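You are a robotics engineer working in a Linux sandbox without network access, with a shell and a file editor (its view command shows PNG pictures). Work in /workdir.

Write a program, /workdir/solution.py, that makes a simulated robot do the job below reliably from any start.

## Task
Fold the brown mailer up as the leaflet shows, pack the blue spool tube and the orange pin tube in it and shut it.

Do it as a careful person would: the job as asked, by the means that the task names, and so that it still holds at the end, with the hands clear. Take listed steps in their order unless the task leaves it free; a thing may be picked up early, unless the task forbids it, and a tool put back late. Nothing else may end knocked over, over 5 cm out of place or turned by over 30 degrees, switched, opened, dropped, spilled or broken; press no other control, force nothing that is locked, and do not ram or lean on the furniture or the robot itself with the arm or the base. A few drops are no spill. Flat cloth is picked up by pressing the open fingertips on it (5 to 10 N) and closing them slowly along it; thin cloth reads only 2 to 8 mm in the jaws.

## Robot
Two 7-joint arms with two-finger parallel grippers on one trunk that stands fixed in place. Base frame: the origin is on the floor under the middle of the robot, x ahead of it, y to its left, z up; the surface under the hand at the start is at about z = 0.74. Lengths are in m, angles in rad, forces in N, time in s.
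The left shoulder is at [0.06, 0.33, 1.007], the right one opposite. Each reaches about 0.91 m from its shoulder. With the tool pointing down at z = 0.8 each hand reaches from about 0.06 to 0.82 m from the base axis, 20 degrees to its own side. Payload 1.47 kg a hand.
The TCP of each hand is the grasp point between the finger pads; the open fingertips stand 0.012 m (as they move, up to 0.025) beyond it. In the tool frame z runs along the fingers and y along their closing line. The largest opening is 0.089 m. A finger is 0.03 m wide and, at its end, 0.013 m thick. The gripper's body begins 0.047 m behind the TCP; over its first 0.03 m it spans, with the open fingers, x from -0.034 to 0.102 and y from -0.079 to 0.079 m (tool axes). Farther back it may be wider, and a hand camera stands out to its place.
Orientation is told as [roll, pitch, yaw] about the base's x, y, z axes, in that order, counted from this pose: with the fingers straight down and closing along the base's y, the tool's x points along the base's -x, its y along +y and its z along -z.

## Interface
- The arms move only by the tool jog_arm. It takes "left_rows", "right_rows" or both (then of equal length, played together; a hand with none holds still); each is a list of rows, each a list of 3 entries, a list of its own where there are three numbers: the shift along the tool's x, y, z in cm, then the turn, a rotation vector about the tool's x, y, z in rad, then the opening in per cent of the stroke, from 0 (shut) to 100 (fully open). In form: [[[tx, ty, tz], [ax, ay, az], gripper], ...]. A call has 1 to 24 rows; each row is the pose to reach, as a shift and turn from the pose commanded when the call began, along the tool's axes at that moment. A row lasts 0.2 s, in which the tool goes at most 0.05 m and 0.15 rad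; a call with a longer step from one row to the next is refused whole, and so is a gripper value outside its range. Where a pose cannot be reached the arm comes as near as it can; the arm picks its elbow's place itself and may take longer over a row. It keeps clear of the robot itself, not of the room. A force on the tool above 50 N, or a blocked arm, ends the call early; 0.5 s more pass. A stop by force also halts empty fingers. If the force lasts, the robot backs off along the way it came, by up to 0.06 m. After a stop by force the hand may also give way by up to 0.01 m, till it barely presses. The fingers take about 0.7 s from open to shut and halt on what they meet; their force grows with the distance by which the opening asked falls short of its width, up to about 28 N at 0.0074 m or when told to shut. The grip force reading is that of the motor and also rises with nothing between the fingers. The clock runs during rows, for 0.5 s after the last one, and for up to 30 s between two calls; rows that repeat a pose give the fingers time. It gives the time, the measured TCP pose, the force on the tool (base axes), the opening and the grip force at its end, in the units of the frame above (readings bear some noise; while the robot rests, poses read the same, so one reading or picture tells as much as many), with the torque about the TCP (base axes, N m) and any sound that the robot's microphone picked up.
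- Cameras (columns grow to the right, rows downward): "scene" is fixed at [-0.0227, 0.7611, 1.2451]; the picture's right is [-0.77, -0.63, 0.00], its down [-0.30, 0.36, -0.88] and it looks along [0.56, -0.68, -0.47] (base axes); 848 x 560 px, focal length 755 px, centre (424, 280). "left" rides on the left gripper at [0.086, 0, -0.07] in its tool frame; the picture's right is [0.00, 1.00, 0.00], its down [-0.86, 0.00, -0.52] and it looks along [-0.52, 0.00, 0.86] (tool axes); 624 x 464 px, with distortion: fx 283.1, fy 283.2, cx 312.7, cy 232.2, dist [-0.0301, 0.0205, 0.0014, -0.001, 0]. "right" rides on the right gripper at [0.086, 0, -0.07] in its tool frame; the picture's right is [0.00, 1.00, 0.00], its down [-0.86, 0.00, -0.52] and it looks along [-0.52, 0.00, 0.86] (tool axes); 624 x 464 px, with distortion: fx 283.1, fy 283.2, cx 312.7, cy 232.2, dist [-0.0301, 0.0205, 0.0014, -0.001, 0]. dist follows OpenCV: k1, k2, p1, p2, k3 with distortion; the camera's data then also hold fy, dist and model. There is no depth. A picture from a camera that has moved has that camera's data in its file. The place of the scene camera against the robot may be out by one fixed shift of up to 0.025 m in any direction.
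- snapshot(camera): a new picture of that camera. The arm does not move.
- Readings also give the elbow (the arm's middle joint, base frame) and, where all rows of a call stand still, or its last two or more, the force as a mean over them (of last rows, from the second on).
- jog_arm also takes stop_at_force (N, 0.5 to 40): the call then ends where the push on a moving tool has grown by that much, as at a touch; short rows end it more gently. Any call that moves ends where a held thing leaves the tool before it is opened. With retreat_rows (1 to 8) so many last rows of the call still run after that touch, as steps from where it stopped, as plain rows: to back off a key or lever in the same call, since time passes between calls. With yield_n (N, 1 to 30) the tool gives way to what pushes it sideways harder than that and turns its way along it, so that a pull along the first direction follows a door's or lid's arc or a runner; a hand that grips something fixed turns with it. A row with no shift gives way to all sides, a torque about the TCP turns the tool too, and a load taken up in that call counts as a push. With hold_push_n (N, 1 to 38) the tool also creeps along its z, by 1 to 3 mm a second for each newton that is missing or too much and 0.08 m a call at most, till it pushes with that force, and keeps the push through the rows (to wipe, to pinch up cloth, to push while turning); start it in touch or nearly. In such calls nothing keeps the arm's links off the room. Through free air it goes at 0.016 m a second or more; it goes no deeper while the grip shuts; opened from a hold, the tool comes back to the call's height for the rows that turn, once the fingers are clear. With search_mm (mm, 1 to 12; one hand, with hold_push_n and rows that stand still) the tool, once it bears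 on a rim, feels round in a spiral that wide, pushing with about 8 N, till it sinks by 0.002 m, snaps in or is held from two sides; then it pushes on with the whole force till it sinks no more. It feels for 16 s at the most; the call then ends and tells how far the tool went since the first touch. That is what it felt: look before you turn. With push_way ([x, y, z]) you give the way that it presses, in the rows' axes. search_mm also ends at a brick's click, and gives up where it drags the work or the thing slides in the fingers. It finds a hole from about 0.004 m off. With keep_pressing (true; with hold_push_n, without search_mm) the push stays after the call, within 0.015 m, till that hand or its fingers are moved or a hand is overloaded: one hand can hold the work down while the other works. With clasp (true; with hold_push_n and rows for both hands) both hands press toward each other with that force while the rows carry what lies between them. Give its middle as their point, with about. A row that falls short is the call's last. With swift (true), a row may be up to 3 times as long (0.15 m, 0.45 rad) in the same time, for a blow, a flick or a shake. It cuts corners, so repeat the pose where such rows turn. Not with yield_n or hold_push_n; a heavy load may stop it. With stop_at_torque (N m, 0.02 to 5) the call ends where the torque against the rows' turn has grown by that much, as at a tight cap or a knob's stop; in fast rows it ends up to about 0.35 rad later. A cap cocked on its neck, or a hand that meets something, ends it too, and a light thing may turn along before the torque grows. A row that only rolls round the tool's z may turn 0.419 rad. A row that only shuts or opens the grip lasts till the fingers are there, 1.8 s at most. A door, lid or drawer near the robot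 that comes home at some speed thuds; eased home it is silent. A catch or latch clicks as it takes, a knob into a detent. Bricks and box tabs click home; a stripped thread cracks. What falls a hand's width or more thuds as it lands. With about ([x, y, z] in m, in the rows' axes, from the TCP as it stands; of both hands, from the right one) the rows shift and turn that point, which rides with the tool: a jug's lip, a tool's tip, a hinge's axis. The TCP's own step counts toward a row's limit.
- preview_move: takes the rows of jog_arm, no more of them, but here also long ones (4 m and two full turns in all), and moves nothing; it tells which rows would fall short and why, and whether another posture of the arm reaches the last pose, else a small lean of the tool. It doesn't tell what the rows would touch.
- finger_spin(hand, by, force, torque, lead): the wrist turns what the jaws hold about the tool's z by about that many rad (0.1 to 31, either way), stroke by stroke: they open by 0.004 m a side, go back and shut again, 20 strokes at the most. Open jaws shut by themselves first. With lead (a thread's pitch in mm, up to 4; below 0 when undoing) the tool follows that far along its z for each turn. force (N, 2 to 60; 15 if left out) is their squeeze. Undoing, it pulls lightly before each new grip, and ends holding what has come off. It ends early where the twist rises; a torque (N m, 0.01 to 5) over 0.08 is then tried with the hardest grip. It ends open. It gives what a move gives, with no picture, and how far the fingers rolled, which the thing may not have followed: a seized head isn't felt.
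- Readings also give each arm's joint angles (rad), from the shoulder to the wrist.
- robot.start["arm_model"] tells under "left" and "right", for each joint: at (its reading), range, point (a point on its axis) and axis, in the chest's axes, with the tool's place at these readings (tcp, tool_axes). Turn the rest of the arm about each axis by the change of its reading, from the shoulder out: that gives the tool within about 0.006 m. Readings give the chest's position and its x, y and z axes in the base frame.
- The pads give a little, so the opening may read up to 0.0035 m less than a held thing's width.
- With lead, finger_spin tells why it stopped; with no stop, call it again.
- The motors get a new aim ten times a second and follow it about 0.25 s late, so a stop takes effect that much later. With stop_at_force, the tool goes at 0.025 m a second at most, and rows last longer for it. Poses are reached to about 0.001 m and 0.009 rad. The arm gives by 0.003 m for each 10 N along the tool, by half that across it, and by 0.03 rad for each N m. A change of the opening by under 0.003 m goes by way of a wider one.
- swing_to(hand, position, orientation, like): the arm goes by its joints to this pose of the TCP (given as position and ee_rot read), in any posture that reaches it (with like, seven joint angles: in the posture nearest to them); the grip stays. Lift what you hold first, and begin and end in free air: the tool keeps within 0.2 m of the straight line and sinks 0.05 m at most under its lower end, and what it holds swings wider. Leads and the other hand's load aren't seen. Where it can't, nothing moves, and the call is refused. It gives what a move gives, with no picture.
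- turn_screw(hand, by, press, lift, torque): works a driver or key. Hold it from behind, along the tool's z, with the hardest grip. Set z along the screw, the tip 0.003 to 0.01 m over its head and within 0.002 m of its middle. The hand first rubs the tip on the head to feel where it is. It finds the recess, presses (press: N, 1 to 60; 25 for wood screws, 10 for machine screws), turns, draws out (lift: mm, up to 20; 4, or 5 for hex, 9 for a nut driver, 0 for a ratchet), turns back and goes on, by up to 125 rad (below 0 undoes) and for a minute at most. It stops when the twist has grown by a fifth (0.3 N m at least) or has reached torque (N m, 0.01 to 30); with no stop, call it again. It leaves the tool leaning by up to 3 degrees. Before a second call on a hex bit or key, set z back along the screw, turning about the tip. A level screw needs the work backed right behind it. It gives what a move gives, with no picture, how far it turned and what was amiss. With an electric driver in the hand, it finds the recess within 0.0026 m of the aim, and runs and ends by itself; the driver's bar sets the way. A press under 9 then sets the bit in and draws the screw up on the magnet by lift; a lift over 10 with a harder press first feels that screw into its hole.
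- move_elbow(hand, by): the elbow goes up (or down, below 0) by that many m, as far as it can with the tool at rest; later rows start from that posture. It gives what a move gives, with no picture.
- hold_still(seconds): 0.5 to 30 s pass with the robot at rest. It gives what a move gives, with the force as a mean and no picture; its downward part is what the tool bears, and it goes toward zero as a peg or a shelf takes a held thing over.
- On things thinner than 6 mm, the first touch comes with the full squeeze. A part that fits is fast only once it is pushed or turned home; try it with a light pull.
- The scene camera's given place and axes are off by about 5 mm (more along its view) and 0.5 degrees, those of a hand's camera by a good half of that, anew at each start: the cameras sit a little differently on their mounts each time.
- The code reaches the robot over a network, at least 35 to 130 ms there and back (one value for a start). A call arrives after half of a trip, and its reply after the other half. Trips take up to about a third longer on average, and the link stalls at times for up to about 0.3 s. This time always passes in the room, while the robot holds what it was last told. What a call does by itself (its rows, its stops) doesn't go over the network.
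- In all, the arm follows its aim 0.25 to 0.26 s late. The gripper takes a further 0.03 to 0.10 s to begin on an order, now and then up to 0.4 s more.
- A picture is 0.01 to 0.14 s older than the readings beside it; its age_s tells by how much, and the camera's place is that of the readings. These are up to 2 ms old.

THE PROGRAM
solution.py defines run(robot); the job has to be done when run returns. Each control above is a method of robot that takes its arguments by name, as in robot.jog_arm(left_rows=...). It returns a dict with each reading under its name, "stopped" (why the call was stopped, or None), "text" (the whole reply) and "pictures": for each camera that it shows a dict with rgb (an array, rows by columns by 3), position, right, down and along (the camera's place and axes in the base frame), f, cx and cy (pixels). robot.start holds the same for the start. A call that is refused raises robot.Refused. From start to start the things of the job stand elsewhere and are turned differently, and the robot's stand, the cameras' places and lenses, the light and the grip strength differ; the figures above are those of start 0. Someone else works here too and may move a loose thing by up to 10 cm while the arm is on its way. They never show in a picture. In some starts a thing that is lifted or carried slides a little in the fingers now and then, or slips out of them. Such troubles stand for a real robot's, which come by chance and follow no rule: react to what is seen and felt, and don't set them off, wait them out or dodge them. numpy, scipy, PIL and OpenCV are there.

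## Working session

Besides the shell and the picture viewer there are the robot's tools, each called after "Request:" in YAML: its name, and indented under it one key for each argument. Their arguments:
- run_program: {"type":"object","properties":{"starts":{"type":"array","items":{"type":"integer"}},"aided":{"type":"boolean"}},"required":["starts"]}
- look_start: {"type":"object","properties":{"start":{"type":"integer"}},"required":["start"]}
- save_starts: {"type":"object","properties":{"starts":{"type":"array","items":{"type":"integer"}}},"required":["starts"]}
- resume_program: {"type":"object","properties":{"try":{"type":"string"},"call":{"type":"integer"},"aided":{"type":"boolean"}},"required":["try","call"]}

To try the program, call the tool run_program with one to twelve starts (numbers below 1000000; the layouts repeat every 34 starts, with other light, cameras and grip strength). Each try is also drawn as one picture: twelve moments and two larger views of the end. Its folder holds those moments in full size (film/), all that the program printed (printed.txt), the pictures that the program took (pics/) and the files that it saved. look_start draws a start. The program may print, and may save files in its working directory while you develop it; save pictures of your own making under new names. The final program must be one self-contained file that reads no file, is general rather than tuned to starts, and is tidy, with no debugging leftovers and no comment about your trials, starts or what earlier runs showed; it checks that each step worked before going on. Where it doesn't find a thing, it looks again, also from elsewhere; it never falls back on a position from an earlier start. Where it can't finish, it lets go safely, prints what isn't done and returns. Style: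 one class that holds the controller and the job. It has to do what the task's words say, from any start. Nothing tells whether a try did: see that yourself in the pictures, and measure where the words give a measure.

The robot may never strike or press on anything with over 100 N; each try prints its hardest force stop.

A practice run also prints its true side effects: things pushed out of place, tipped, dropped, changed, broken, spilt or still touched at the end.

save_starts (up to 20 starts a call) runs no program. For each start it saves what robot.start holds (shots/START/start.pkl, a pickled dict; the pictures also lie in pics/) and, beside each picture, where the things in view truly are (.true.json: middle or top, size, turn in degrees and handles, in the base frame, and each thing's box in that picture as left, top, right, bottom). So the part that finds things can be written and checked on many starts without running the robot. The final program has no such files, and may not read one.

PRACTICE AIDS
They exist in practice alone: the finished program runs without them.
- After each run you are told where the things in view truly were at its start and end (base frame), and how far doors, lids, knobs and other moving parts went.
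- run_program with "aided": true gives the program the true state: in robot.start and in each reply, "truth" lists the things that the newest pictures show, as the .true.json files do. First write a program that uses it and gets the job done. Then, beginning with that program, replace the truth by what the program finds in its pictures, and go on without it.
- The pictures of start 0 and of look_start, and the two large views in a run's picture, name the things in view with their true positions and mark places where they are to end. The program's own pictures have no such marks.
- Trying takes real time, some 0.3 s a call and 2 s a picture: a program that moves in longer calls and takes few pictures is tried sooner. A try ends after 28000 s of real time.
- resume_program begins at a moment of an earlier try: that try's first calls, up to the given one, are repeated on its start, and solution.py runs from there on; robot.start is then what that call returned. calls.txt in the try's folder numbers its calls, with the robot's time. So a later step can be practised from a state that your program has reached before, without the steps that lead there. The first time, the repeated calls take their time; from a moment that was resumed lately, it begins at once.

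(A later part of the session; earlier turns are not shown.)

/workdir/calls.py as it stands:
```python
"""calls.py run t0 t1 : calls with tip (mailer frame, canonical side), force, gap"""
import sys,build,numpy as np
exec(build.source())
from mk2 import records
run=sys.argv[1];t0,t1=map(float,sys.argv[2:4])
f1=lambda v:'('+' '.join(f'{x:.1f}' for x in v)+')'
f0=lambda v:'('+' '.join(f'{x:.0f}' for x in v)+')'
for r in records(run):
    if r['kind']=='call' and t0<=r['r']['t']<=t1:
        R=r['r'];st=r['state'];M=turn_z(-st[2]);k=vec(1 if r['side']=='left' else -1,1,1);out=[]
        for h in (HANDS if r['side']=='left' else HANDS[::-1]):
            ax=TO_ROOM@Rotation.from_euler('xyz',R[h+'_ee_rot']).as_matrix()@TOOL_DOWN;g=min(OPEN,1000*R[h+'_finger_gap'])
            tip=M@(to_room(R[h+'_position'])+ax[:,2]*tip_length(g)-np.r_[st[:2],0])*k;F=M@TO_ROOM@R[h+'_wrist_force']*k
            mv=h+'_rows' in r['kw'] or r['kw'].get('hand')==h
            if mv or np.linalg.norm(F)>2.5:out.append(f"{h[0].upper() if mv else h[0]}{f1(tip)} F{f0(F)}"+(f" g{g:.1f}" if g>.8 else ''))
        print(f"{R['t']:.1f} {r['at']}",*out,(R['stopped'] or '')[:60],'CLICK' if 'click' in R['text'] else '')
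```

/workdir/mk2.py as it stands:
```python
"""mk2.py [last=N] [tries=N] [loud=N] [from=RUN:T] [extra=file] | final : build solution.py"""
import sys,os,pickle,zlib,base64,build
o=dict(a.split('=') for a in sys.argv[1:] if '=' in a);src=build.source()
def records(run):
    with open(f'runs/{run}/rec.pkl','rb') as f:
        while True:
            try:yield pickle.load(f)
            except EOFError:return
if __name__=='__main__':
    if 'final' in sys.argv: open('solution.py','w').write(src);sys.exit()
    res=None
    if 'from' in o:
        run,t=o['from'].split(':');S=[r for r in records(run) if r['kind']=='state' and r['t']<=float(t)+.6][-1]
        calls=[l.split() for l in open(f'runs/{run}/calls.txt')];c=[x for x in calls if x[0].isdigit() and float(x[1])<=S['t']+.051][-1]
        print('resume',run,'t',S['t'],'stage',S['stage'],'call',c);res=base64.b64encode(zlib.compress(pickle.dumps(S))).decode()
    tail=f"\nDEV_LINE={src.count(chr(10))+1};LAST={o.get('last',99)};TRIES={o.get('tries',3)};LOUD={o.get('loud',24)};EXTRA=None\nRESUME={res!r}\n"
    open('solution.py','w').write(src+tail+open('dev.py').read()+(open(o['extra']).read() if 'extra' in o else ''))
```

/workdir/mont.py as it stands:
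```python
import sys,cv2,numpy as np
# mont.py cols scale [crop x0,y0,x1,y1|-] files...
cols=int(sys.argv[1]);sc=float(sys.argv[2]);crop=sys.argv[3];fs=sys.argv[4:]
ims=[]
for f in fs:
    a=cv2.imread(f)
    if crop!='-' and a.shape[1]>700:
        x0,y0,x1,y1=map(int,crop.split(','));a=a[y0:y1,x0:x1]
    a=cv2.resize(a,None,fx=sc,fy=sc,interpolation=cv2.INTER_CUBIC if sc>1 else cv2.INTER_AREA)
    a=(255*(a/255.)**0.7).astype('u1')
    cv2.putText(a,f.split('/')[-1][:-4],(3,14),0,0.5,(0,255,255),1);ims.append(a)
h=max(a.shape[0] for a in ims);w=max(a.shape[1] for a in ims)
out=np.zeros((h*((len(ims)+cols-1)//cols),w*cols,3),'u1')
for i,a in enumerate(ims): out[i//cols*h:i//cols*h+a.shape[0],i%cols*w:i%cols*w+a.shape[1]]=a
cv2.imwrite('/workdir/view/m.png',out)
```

```bash
cd /workdir; python3 calls.py 044_start18 672 712 | cut -c1-140; echo; python3 calls.py 044_start25 650 680 | cut -c1-140; python3 calls.py 044_start0 63 72 | cut -c1-140; python3 calls.py 044_start22 55 66 | cut -c1-140; P=($(ls runs/044_start0/pics/*.png)); Q=($(ls runs/044_start25/pics/*.png)); python3 mont.py 3 0.75 - ${P[@]: -3} ${Q[@]: -3}
```

```text
675.0 tuck_in:1416 R(176.6 -15.3 132.7) F(0 0 -1)  
676.5 tuck_in:1417 R(96.2 -14.5 68.6) F(-0 -1 1)  
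678.3 tuck_in:1418 R(95.4 -13.9 58.8) F(1 -5 13)  
682.9 tuck_in:1420 L(-170.5 29.8 239.8) F(-0 -0 0) r(95.4 -13.8 58.8) F(2 -6 14)  
685.0 tuck_in:1421 L(26.6 60.7 199.4) F(0 -0 -0) g56.4 r(95.4 -13.7 58.7) F(1 -4 13)  
688.2 tuck_in:1422 L(26.3 33.6 165.4) F(-0 -0 4) g56.8 r(95.4 -13.6 58.7) F(1 -4 12)  
692.2 tuck_in:1423 L(25.5 -29.9 102.5) F(-1 -3 2) g53.9 r(95.5 -13.4 58.7) F(2 -5 13)  
694.0 tuck_in:1424 L(22.8 -19.1 89.7) F(-3 -4 2) g50.3 r(97.1 -9.9 58.5) F(3 2 11)  
696.1 tuck_in:1426 L(24.5 -31.1 76.3) F(-2 -1 2) g36.8 r(97.1 -9.9 58.5) F(3 1 10)  
698.9 tuck_in:1428 L(26.5 -37.7 65.6) F(-0 2 11) g54.1 r(97.1 -10.0 58.5) F(2 1 10)  
705.4 tuck_in:1430 l(26.5 -37.8 65.4) F(0 3 11) g54.1 r(97.1 -10.0 58.5) F(2 1 11)  
707.8 tuck_in:1431 L(25.0 -42.4 125.3) F(-0 0 0) g51.9 r(97.0 -10.1 58.5) F(2 -0 11)  
710.2 tuck_in:1432 L(-168.0 0.4 160.1) F(-0 0 0) R(190.5 -1.4 158.2) F(-1 1 0)  

651.8 tuck_in:1416 R(176.0 -14.5 132.7) F(0 0 -1)  
653.4 tuck_in:1417 R(96.9 -15.4 68.2) F(-0 0 0)  
655.2 tuck_in:1418 R(95.5 -15.1 58.2) F(3 -6 14)  
659.8 tuck_in:1420 L(-170.2 29.6 239.5) F(1 -0 -0) r(95.5 -14.9 58.2) F(4 -5 14)  
662.0 tuck_in:1421 L(27.3 64.6 198.5) F(1 -0 0) g55.9 r(95.4 -14.5 58.2) F(2 -5 13)  
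665.1 tuck_in:1422 L(26.3 33.2 165.2) F(1 -1 5) g56.5 r(95.7 -14.6 58.2) F(3 -5 13)  
669.7 tuck_in:1423 L(25.2 -29.4 102.8) F(1 -2 2) g54.5 r(95.7 -14.4 58.2) F(3 -5 12)  
671.5 tuck_in:1424 L(25.0 -20.6 91.5) F(-1 -5 5) g50.4 r(95.5 -13.3 58.3) F(1 -2 12)  
673.9 tuck_in:1426 L(24.9 -30.5 76.7) F(-0 -0 0) g40.1 stopped in row 8 (left hand): the held thing left the tool;  
675.9 back_off:634 L(14.4 -47.4 125.7) F(0 -1 -0) g50.3  
676.6 back_off:635 L(13.9 -47.6 150.2) F(0 -1 -0) g50.3  
678.8 back_off:634 R(121.0 -13.2 123.8) F(1 0 0)  
679.6 back_off:635 R(120.7 -13.0 149.8) F(-0 1 0)  
65.4 rake:918 R(180.1 73.7 113.0) F(-0 1 0) g49.9  
66.7 rake:918 L(-179.5 74.8 112.7) F(0 0 0) g49.9  
68.3 rake:919 L(-180.2 73.8 16.5) F(-0 -0 0) R(180.1 74.3 15.7) F(0 0 0)  
55.2 step:903 R(459.7 263.2 121.0) F(1 0 0) g50.4  
58.4 rake:918 R(179.5 73.6 112.4) F(-0 -0 -0) g50.4  
59.9 rake:918 L(-179.5 75.3 112.7) F(0 -0 -0) g50.0  
61.3 rake:919 L(-179.7 74.1 15.7) F(1 1 0) R(179.4 73.3 17.0) F(-1 0 2)  
```

View /workdir/view/m.png

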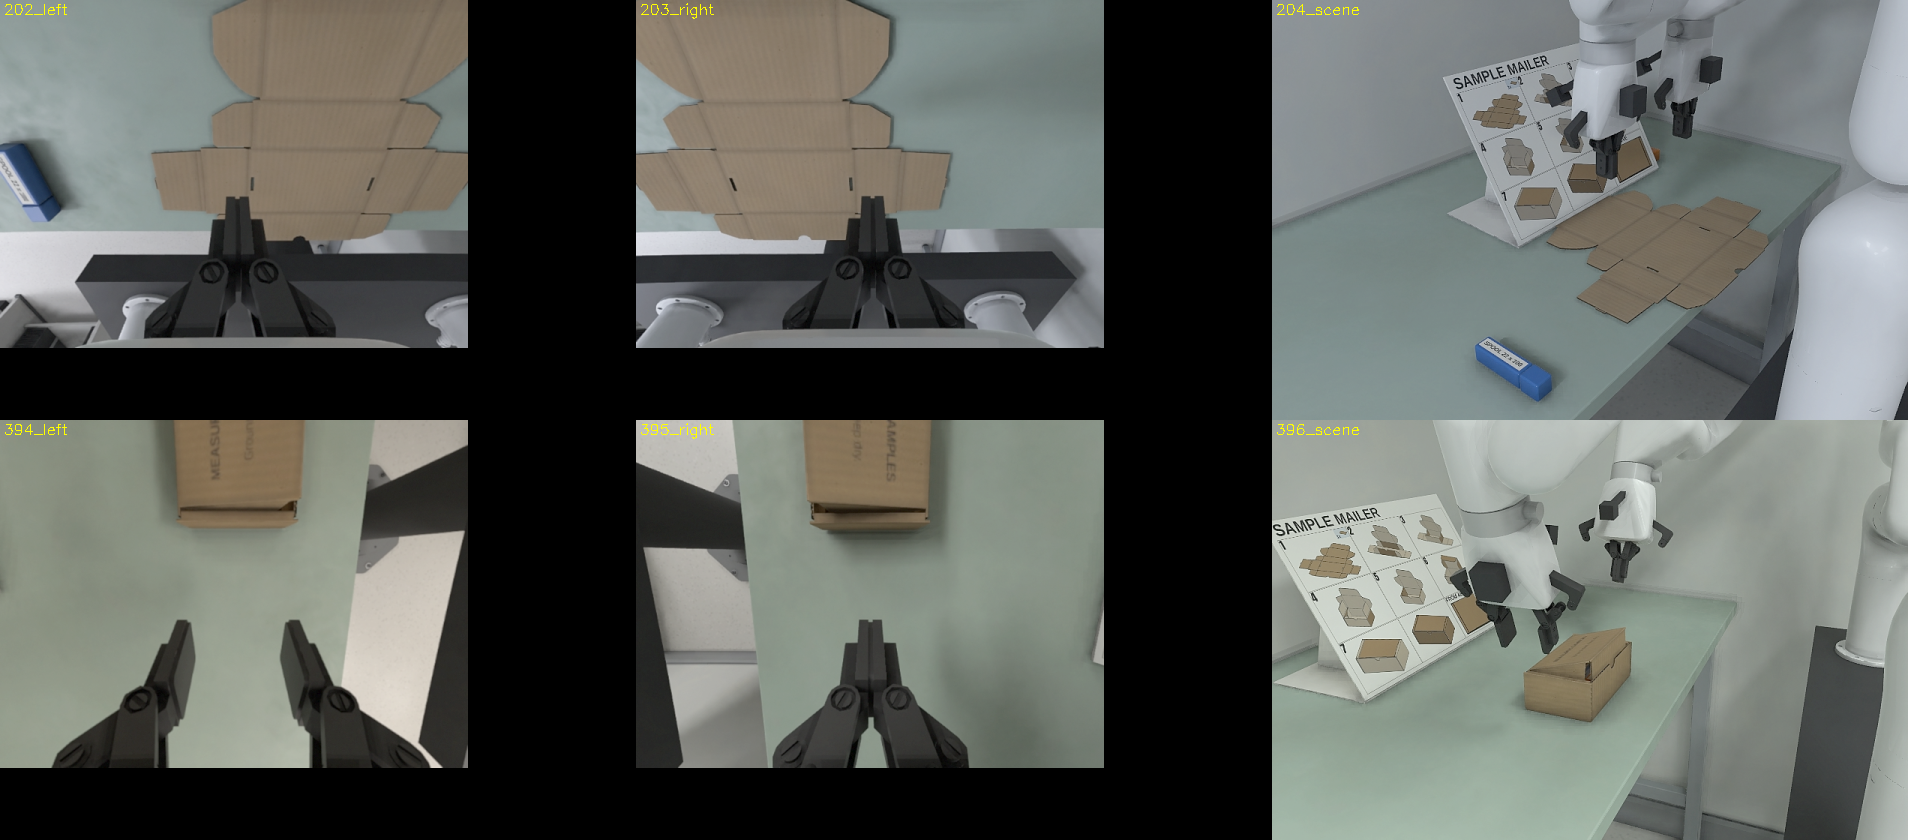

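```bash
cd /workdir; ls; wc -l src/*
```

```text
avg.npy
build.py
calls.py
core0.py
core1.py
dev.py
dry.py
dry2.py
e1.py
e2.py
e3.py
e4.py
e5.py
e6.py
e7.py
e8.py
e9.py
ed.py
flatfit.pkl
geo.py
j.py
kin.py
lg.sh
mk.py
mk2.py
mont.py
opt.py
pics
rect.py
rp.py
runs
shots
sl.sh
solution.py
src
start0
steps.py
steps_v1.py
t1.py
t10.py
t2.py
t3.py
t4.py
t5.py
t6.py
t7.py
t8.py
t9.py
tr.py
view
vt.py
x1.py
  227 src/a_head.py
   85 src/b_model.py
  155 src/c2_ctl.py
  190 src/c_pics.py
  145 src/d_vis.py
  283 src/e_lay.py
  382 src/f_fold.py
 1467 total
```

```bash
cd /workdir; cat src/a_head* src/b_model* src/c_pics*
```

```text
"""Fold a roll-end mailer from its flat blank, pack two tubes in it and shut it.

Lengths are in mm and angles in degrees. The room frame has X to the robot's right, Y ahead
and Z up from the table top. The mailer frame lies in the middle of the mailer's floor, with
y toward the lid. A hand pose is the vector (tip x, y, z, lean x, lean y, spin, gap): the place
of the finger tips, how the hand leans from upright, the bearing of its camera and its opening.
"""
from types import SimpleNamespace

import cv2
import numpy as np
from scipy.linalg import block_diag
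from scipy.optimize import least_squares
from scipy.spatial.transform import Rotation

HANDS = ("left", "right")
CAMERAS = HANDS + ("scene",)
TO_ROOM = np.array([[0.0, -1, 0], [1, 0, 0], [0, 0, 1]])
TOOL_DOWN = np.diag([-1.0, 1, -1])
TABLE = np.array([0, 0, 0.74])
UP = np.array([0.0, 0, 1])
OPEN = 88.8
FINGER = 14.2
HALF = 1.5
MOUNT_SLACK = np.array([[3, 3, 3, 0.3, 0.3, 0.3]] * 2 + [[12, 12, 12, 0.5, 0.5, 0.5]])
CELL = 5
GRID = np.stack(np.meshgrid(np.arange(-850, 850, CELL), np.arange(200, 1050, CELL), [0.0]), -1)[:, :, 0]
TABLE_TINT = (-0.29, -0.19)

TUBE_WIDTH = 26
BLUE = SimpleNamespace(name="blue spool tube", length=110, hand="left", hue=-1, least=1.05)
ORANGE = SimpleNamespace(name="orange pin tube", length=82, hand="right", hue=1, least=0.45)

SHOULDERS = {"left": np.array([0.06, 0.33, 1.007]), "right": np.array([0.06, -0.33, 1.007])}
LINKS = np.array([[0, 0, 0], [0, 0, 0], [0, 0, 0.293], [0.0525, 0, 0], [-0.0775, 0, 0.3425],
                  [0, 0, 0], [-0.076, 0, 0.097]])
FLANGE = 0.1498
JOINT_LOW = np.array([-3.054, -2.024, -3.054, -0.052, -3.054, -1.658, -3.054])
JOINT_HIGH = np.array([3.054, 2.059, 3.054, 3.159, 3.054, 3.106, 3.054])


class Setback(Exception):
    """A step went wrong and may be tried again."""


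class Unfinished(Exception):
    """The job cannot go on."""


def vec(*values):
    return np.array(values, float)


def sin(angle):
    return np.sin(np.radians(angle))


def cos(angle):
    return np.cos(np.radians(angle))


def bearing(v):
    return np.degrees(np.arctan2(v[1], v[0]))


def wrap(angle, period=360):
    return (angle + period / 2) % period - period / 2


def turn_x(angle):
    c, s = cos(angle), sin(angle)
    return np.array([[1, 0, 0], [0, c, -s], [0, s, c]])


def turn_y(angle):
    c, s = cos(angle), sin(angle)
    return np.array([[c, 0, s], [0, 1, 0], [-s, 0, c]])


def turn_z(angle):
    c, s = cos(angle), sin(angle)
    return np.array([[c, -s, 0], [s, c, 0], [0, 0, 1]])


def turn(rotation_vector):
    return Rotation.from_rotvec(rotation_vector, degrees=True).as_matrix()


def to_room(point):
    return TO_ROOM @ (np.asarray(point) - TABLE) * 1000


def corners(xs, ys, zs):
    return np.array([(x, y, z) for x in xs for y in ys for z in zs], float)


# Hand poses

def tip_length(gap):
    """How far the finger tips stand beyond the TCP at this opening."""
    return 55 * np.sqrt(1 - ((gap / 2 - 8.94) / 55) ** 2) - 30.04


def tool_axes(lean, spin):
    return turn((-lean[1], lean[0], 0)) @ turn_z(spin - 180) @ TOOL_DOWN


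def pose(point, lean=(0, 0), spin=0, gap=0, contact=(0, 0, 0)):
    """The pose that brings contact (in tool axes, from between the finger tips) to point."""
    return np.r_[vec(*point) - tool_axes(lean, spin) @ vec(*contact), lean, spin, gap]


def pose_from_axes(tip, axes, gap, near_spin):
    back = -axes[:, 2]
    off = max(np.hypot(back[0], back[1]), 1e-9)
    lean = back[:2] / off * bearing((back[2], off))
    spin = bearing(turn((lean[1], -lean[0], 0)) @ axes[:, 0])
    return np.r_[tip, lean, near_spin + wrap(spin - near_spin), gap]


def touching(point, normal, lean, spin):
    """The pose with the shut finger tips against the plane through point."""
    x, y, z = tool_axes(lean, spin).T @ normal
    depth = FINGER * abs(x) + max(7 * abs(y), 12.7 * abs(y) + 5 * z)
    return pose(vec(*point) + depth * normal, lean, spin)


def tcp(p):
    axes = tool_axes(p[3:5], p[5])
    return p[:3] - axes[:, 2] * tip_length(p[6]), axes


def moved(p, x=0, y=0, z=0):
    return p + vec(x, y, z, 0, 0, 0, 0)


def raised(p, z):
    return moved(p, z=z)


def opened(p, gap):
    return np.r_[p[:6], gap]


def carried(p, origin, yaw):
    """The pose p of a frame that lies at origin and is turned by yaw."""
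    axes = turn_z(yaw)
    return np.r_[np.r_[origin, 0] + axes @ p[:3], axes[:2, :2] @ p[3:5], p[5] + yaw, p[6]]


def mirrored(p):
    return vec(-p[0], p[1], p[2], -p[3], p[4], 180 - p[5], p[6])


def mirrored_in_y(p):
    return vec(p[0], -p[1], p[2], p[3], -p[4], 360 - p[5], p[6])


def hook(hinge, length, angle, depth, bite=0, x=35, lean=27):
    """The narrow side of the fingers under the end of a panel that points at the robot.

    The panel is hinged at y = hinge and stands at angle; the finger tips reach depth past its end.
    """
    axes = turn_x(-angle)
    end = vec(x, hinge, HALF) + axes @ vec(0, bite - length, -HALF)
    way = vec(0, -sin(lean), cos(lean)) if angle < 90 - lean else -axes[:, 1]
    return pose(end - depth * way, (0, -lean), 270, contact=(-FINGER, 0, 0))


def shoulder(hand):
    return to_room(SHOULDERS[hand])[:2]


def reaching_lean(hand, point):
    """Upright where the arm reaches so, else leaning toward its shoulder."""
    way = shoulder(hand) - point[:2]
    distance = np.linalg.norm(way)
    return way / distance * np.clip((distance - 680) / 4.2, 0, 35)


def hand_shapes(p):
    """Convex hulls that cover a hand at pose p, as arrays of corners."""
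    place, axes = tcp(p)
    half, tip = p[6] / 2, tip_length(p[6])
    shapes = [corners((-36, 36), (-54, 54), (-47, -150)), corners((-60, -30), (-24, 24), (-78, -127)),
              corners((36, 106), (-16, 16), (-72, -128))]
    for side in (vec(1, 1, 1), vec(1, -1, 1)):
        shapes.append(corners((-15, 15), (half, half + 13), (tip, tip - 38)) * side)
        shapes.append(np.r_[corners((-15, 15), (half + 2, half + 13), (tip - 14,)),
                            corners((-15, 15), (half + 2, half + 36), (tip - 62,)),
                            corners((-15, 15), (14, 50), (-60,))] * side)
        shapes.append(corners((-8, 8), (50, 88), (-47, -95)) * side)
    return [shape @ axes.T + place for shape in shapes]


# Arm kinematics, in the robot's own base frame (m, rad)

def forward(hand, joints):
    """The TCP, the tool's axes, and a point on and the direction of each joint's axis."""
    sign = -1 if hand == "left" else 1
    place, axes, points, hinges = SHOULDERS[hand], np.eye(3), [], []
    for index, (link, angle) in enumerate(zip(LINKS, np.degrees(joints))):
        place = place + axes @ link
        points.append(place)
        hinges.append(axes[:, 1] if index % 2 else axes[:, 2] * sign)
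        axes = axes @ (turn_y(angle) if index % 2 else turn_z(sign * angle))
    return place + axes[:, 2] * FLANGE, axes * vec(-1, -1, 1), np.array(points), np.array(hinges)


def posture(hand, p):
    """Joint angles with the elbow upright for a room pose, and by how many mm they miss it."""
    place, axes = tcp(p)
    place, axes = TO_ROOM.T @ place / 1000 + TABLE, TO_ROOM.T @ axes
    sign = 1 if hand == "left" else -1
    way = bearing(TO_ROOM @ (place - SHOULDERS[hand]))
    joints = vec(sign * np.radians(way - 90), 0, 0, 2, 0, 1, sign * np.radians(p[5] - way))
    for _ in range(60):
        tip, tool, points, hinges = forward(hand, joints)
        error = np.r_[place - tip, 0.3 * Rotation.from_matrix(axes @ tool.T).as_rotvec()]
        jacobian = np.r_[np.cross(hinges, tip - points).T, 0.3 * hinges.T]
        inverse = jacobian.T @ np.linalg.inv(jacobian @ jacobian.T + 1e-5 * np.eye(6))
        step = inverse @ error - 0.3 * joints[2] * (np.eye(7) - inverse @ jacobian)[:, 2]
        joints = np.clip(joints + step / max(1, abs(step).max() / 0.3), JOINT_LOW, JOINT_HIGH)
        if abs(step).max() < 2e-4:
            break
    return joints, 1000 * np.linalg.norm(error)


# The mailer: panels of card, each hinged to its parent along its own x axis

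def both_halves(*half):
    return list(half) + [(-x, y) for x, y in half[::-1]]


def mailer_panels():
    """name: (parent, middle of the hinge on the parent, bearing of the hinge, outline)."""
    ear = [(3.3, 0), (3.3, 46), (6, 47.9), (40.5, 47.9), (54.6, 23), (56.4, 0)]
    wing = [(1.5, 0), (3, 8.5), (13.5, 25), (32, 41.7), (45, 49.8), (75.5, 49.8), (93, 0)]
    panels = {
        "floor": (None, (0, 0), 0, both_halves((88.3, -51.5), (88.3, 51.5))),
        "front": ("floor", (0, -51.5), 180, both_halves((85, 0), (85, 58.4), (11, 58.4), (8, 52), (3, 48.4))),
        "back": ("floor", (0, 51.5), 0, both_halves((85, 0), (85, 59.1))),
        "lid": ("back", (0, 59.1), 0, both_halves((77, 0), (77, 99.4))),
        "flap": ("lid", (0, 99.4), 0, both_halves((71.8, 0), (71.6, 33), (66, 45.3), (55, 52.6))),
    }
    for side, k in (("left", -1), ("right", 1)):
        for name, parent, x, outline in (("front ear", "front", -85 * k, ear),
                                         ("back ear", "back", 85 * k, ear), ("wing", "lid", 77 * k, wing)):
            sign = -np.sign(x)
            panels[f"{side} {name}"] = (parent, (x, 0), 90 * sign, [(a * sign, b) for a, b in outline])
        panels[f"{side} outer"] = ("floor", (88.3 * k, 0), -90 * k, both_halves((52.8, 0), (52.8, 59)))
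        panels[f"{side} top"] = (f"{side} outer", (0, 59), 0, both_halves((48.6, 0), (48.6, 6.7)))
        panels[f"{side} inner"] = (f"{side} top", (0, 6.7), 0, both_halves((48.4, 0), (45.6, 57.6), (10, 57.6), (7, 60.2)))
    return panels


def mailer_model():
    """The panels as masks, with points along their edges and over their faces."""
    panels = mailer_panels()
    names = list(panels)
    masks = np.zeros((len(names), 400, 400), np.uint8)
    carries = np.eye(len(names), dtype=bool)
    edges, faces = [], []
    for index, (parent, _, _, outline) in enumerate(panels.values()):
        outline = np.array(outline, np.float32)
        if cv2.contourArea(outline, True) < 0:
            outline = outline[::-1]
        cv2.fillPoly(masks[index], [np.round((outline + (100, 80)) * 32).astype(np.int32)], 1, shift=4)
        if parent:
            carries[index] |= carries[names.index(parent)]
        for a, b in zip(outline, np.roll(outline, -1, 0)):
            length = np.linalg.norm(b - a)
            count = round(length / 6)
            edges += [(index, *(a + (b - a) * (i + 0.5) / count), *((b - a) / length)) for i in range(count)]
        faces += [(index, x, y) for x in range(-77, 78, 22) for y in range(-35, 100, 22)
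                  if cv2.pointPolygonTest(outline, (x, y), True) > 4]
    edges, faces = np.array(edges), np.array(faces)
    return SimpleNamespace(panels=panels, names=names, masks=masks, carries=carries,
                           edge_panel=edges[:, 0].astype(int), edge=edges[:, 1:3], edge_way=edges[:, 3:],
                           face_panel=faces[:, 0].astype(int), face=faces[:, 1:])


MODEL = mailer_model()


def panel_frames(state):
    """Origins and axes of all panels. A state is X, Y, yaw and the fold of each further panel."""
    origins, axes = [vec(state[0], state[1], HALF)], [turn_z(state[2])]
    for (parent, hinge, way, _), fold in zip(list(MODEL.panels.values())[1:], state[3:]):
        index = MODEL.names.index(parent)
        origins.append(origins[index] + axes[index][:, :2] @ hinge)
        axes.append(axes[index] @ turn_z(way) @ turn_x(fold))
    return np.array(origins), np.array(axes)


def on_panels(frames, panel, points):
    return frames[0][panel] + np.einsum("nij,nj->ni", frames[1][panel][:, :, :2], points)


def first_card(frames, eye, points):
    """Where the rays from eye to points first meet card, as a share of their length."""
    origins, axes = frames
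    start = np.einsum("pji,pj->pi", axes, eye - origins)[:, None]
    way = (points - eye) @ axes
    first = np.full(len(points), np.inf)
    for face in (-HALF, HALF):
        share = (face - start[..., 2]) / (way[..., 2] + 1e-9)
        cell = np.clip((start[..., :2] + share[..., None] * way[..., :2] + (100, 80)) * 2 + 0.5, 0, 399).astype(int)
        met = MODEL.masks[np.arange(len(axes))[:, None], cell[..., 1], cell[..., 0]] & (share > 0)
        first = np.minimum(first, np.where(met, share, np.inf).min(0))
    return first


# Pictures

def project(view, points):
    """Pixels and depths of room points."""
    local = (points - view.eye) @ view.axes
    depth = np.maximum(local[..., 2], 5)
    return local[..., :2] / depth[..., None] * view.focal + view.centre, depth


def shadow(view, shape):
    """The outline in a view of the part of a convex shape that lies before the camera, or None."""
    depth = (shape - view.eye) @ view.axes[:, 2] - 12
    front, behind = shape[depth > 0], shape[depth <= 0]
    if not len(front):
        return None
    share = depth[depth > 0, None] / (depth[depth > 0, None] - depth[depth <= 0])
    cuts = front[:, None] + share[..., None] * (behind - front[:, None])
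    return cv2.convexHull(project(view, np.r_[front, cuts.reshape(-1, 3)])[0].astype(np.int32))


def sample(image, pixels):
    """Values of an image at pixels; zero outside it."""
    flat = pixels.reshape(-1, 2).astype(np.float32)
    rows = np.resize(flat, (len(flat) // 1000 + 1, 1000, 2))
    return cv2.remap(image, rows, None, cv2.INTER_LINEAR).ravel()[:len(flat)].reshape(pixels.shape[:-1])


def ramp(values, low, high):
    return np.clip((values - low) / (high - low), 0, 1)


def tints(rgb):
    """Log ratios of red to green and green to blue, which shade does not change, and brightness."""
    light = np.log(cv2.GaussianBlur(rgb.astype(np.float32), (0, 0), 0.6) + 1)
    return light[..., 0] - light[..., 1], light[..., 1] - light[..., 2], light.mean(2)


def card_tint(rgb):
    """The card's tints in a picture, from the pair of peaks that card and table make."""
    red, yellow, _ = tints(rgb)
    counts = np.histogram2d(red.ravel(), yellow.ravel(), 100, ((-0.4, 0.6), (-0.2, 0.8)))[0]
    counts = cv2.GaussianBlur(counts, (0, 0), 1.2)
    pairs = counts[42:72, 34:70] * counts[13:43, 14:50]
    i, j = np.unravel_index(pairs.argmax(), pairs.shape)
    return 0.025 + i / 100, 0.145 + j / 100


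def match_edges(view, frames, reach):
    """Look for the model's edges in a view, within reach of where the frames put them.

    An edge with nothing of the mailer behind it shows as the end of the card's colour; a cut
    edge in front of other card shows as a dark line. Gives the edges that can be seen, the
    picture's normal to each, how far along it the match lies and how good that is.
    """
    panel = MODEL.edge_panel
    points = on_panels(frames, panel, MODEL.edge)
    axes = frames[1][panel]
    way = np.einsum("nij,nj->ni", axes[:, :, :2], MODEL.edge_way)
    outward = np.cross(way, axes[:, :, 2])
    pixels, depth = project(view, points)
    ray = (points - view.eye) / np.linalg.norm(points - view.eye, axis=1)[:, None]
    across = np.cross(way, ray)
    sideways = np.linalg.norm(across, axis=1)
    across *= (np.sign((across * outward).sum(1) + 1e-9) / (sideways + 1e-9))[:, None]
    rim = points + across * HALF * abs((across * axes[:, :, 2]).sum(1))[:, None]
    grain = depth / view.focal[0]
    outline = np.ones(len(points), bool)
    for beyond in (0.8, 1.5 + 2.5 * grain[:, None]):
        outline &= np.isinf(first_card(frames, view.eye, rim + across * beyond))
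    facing = -(outward * ray).sum(1) > 0.35
    clear = first_card(frames, view.eye, points + 0.6 * outward) > 1
    behind = first_card(frames, view.eye, rim + across * 2) < np.inf
    cut = ~outline & facing & clear & behind & (MODEL.edge[:, 1] > 1) & (grain < 0.9)
    points = np.where(outline[:, None], rim, points)
    pixels = project(view, points)[0]
    tangent = project(view, points + way)[0] - pixels
    normal = tangent[:, ::-1] * (1, -1) / (np.linalg.norm(tangent, axis=1)[:, None] + 1e-9)
    normal *= np.sign(((project(view, points + across)[0] - pixels) * normal).sum(1))[:, None]
    keep = (outline | cut) & (sideways > 0.25) & (depth > 40) & (sample(view.free, pixels) > 0.99)
    points, pixels, normal, tangent, grain, outline, panel = (
        a[keep] for a in (points, pixels, normal, tangent, grain, outline, panel))

    pitch = np.maximum(reach / grain / 10, 0.5)
    steps = np.arange(-16, 17)
    line = pixels[:, None] + normal[:, None] * (pitch[:, None] * steps)[..., None]
    band = line + tangent[:, None] * vec(-2, -1, 0, 1, 2)[:, None, None, None]
    card, dark = (sample(image, band).mean(0) for image in (view.card, view.dark))
    free = sample(view.free, line) > 0.99
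    step = sum(w * (np.roll(card, i, 1) - np.roll(card, -i, 1)) for i, w in enumerate((0.3, 0.3, 0.25, 0.15), 1))
    ridge = (np.roll(dark, 1, 1) + 2 * dark + np.roll(dark, -1, 1)) / 4
    response = np.where(outline[:, None], step, ridge) * (np.roll(free, 4, 1) & np.roll(free, -4, 1))
    best = (response * (1 - (steps / 20) ** 2))[:, 6:27].argmax(1) + 6
    around = np.take_along_axis(response, best[:, None] + np.arange(-2, 3), 1)
    quality = around[:, 2]
    peak = np.maximum(around - 0.5 * quality[:, None], 0) + 1e-6
    offset = (steps[best] + peak @ np.arange(-2, 3) / peak.sum(1)) * pitch
    return SimpleNamespace(points=points, panel=panel, normal=normal, offset=offset, quality=quality,
                           grain=grain, outline=outline, pixels=pixels)


def edge_slopes(view, frames, match):
    """How far each matched edge moves in the picture with the mailer's state and the cameras' mounts."""
    local = (match.points - view.eye) @ view.axes
    pull = match.normal * view.focal / local[:, 2:]
    pull = np.c_[pull, -(pull * local[:, :2]).sum(1) / local[:, 2]]
    force = pull @ view.axes.T
    hinges = np.r_[[UP], frames[1][1:, :, 0]]
    torque = (np.cross(match.points[:, None] - frames[0], force[:, None]) * hinges).sum(2)
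    mounts = np.zeros((len(pull), *MOUNT_SLACK.shape))
    mounts[:, CAMERAS.index(view.camera)] = np.c_[-pull, np.radians(np.cross(pull, local))]
    return np.c_[force[:, :2], np.radians(torque) * MODEL.carries[match.panel],
                 mounts.reshape(len(pull), MOUNT_SLACK.size)]


def tube_corners(tube, place):
    """The corners of a tube that lies at X, Y, bearing of its axis and height of its underside."""
    box = corners(vec(-0.5, 0.5) * tube.length, vec(-0.5, 0.5) * TUBE_WIDTH, (0, TUBE_WIDTH))
    return box @ turn_z(place[2]).T + place[[0, 1, 3]]


def tube_blobs(view, tube):
    """Patches of a tube's colour in a view: their size against its own, place and outline."""
    mask = (tube.hue * (view.red + view.yellow) > tube.least) & (view.light > 3) & (view.free > 0)
    mask = cv2.morphologyEx(mask.astype(np.uint8), cv2.MORPH_CLOSE, np.ones((5, 5), np.uint8))
    blobs = []
    for contour in cv2.findContours(mask, cv2.RETR_EXTERNAL, cv2.CHAIN_APPROX_SIMPLE)[0]:
        hull = cv2.convexHull(contour)[:, 0].astype(np.float32)
        ray = view.axes @ np.r_[(vec(*cv2.minAreaRect(hull)[0]) - view.centre) / view.focal, 1]
        depth = (TUBE_WIDTH / 2 - view.eye[2]) / min(ray[2], -1e-3)
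        size = cv2.contourArea(hull) * (depth / view.focal[0]) ** 2 / (tube.length * TUBE_WIDTH)
        if 0.15 < size < 3.5 and cv2.contourArea(hull) > 60:
            blobs.append(SimpleNamespace(view=view, hull=hull, size=size, place=(view.eye + depth * ray)[:2]))
    return blobs


def fit_tube(tube, blobs, height):
    """The place of a tube from how far its patches extend in each direction, and the misfit."""
    angles = np.arange(0, 360, 15)
    ways = np.c_[cos(angles), sin(angles)]
    seen = []
    for blob in blobs:
        extents = blob.hull @ ways.T
        whole = sample(blob.view.free, blob.hull[extents.argmax(0)] + 4 * ways) > 0.99
        seen.append((blob.view, extents.max(0), whole))

    def misfit(place):
        errors = []
        for view, extents, whole in seen:
            pixels, depth = project(view, tube_corners(tube, np.r_[place, height]))
            grain = depth.mean() / view.focal[0]
            error = (pixels @ ways.T).max(0) - 0.5 - 1 / grain - extents
            errors.append(np.where(whole, error, np.minimum(error, 0)) / (1 + 0.5 / grain))
        return np.concatenate(errors)

    middle = np.mean([blob.place for blob in blobs], 0)
    best = min((least_squares(misfit, np.r_[middle, yaw], loss="soft_l1", max_nfev=25) for yaw in range(0, 180, 45)),
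               key=lambda result: result.cost)
    return np.r_[best.x, height], np.median(abs(best.fun))


# The table, as maps over GRID

def footprint(*outlines):
    cells = np.zeros(GRID.shape[:2], np.uint8)
    for outline in outlines:
        points = np.round((outline[:, :2] - GRID[0, 0, :2]) / CELL).astype(np.int32)
        cv2.fillConvexPoly(cells, cv2.convexHull(points), 1)
    return cells


def mailer_footprint(state):
    origins, axes = panel_frames(state)
    return footprint(*(origin + np.array(panel[3]) @ frame[:, :2].T
                       for origin, frame, panel in zip(origins, axes, MODEL.panels.values())))


def grown(cells, x, y):
    return cv2.dilate(cells, np.ones((2 * round(y / CELL) + 1, 2 * round(x / CELL) + 1), np.uint8))


def cells_showing(views, red, yellow):
    """The cells in which a view shows these tints, counted from the card's."""
    cells = np.zeros(GRID.shape[:2], np.uint8)
    for view in views:
        colour = (abs(view.red - red) < 0.06) & (abs(view.yellow - yellow) < 0.08)
        colour = cv2.medianBlur(colour.astype(np.uint8), 5) * view.free
        cells |= sample(colour, project(view, GRID)[0]) > 0.5
    return cv2.morphologyEx(cells, cv2.MORPH_OPEN, np.ones((5, 5), np.uint8))
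```

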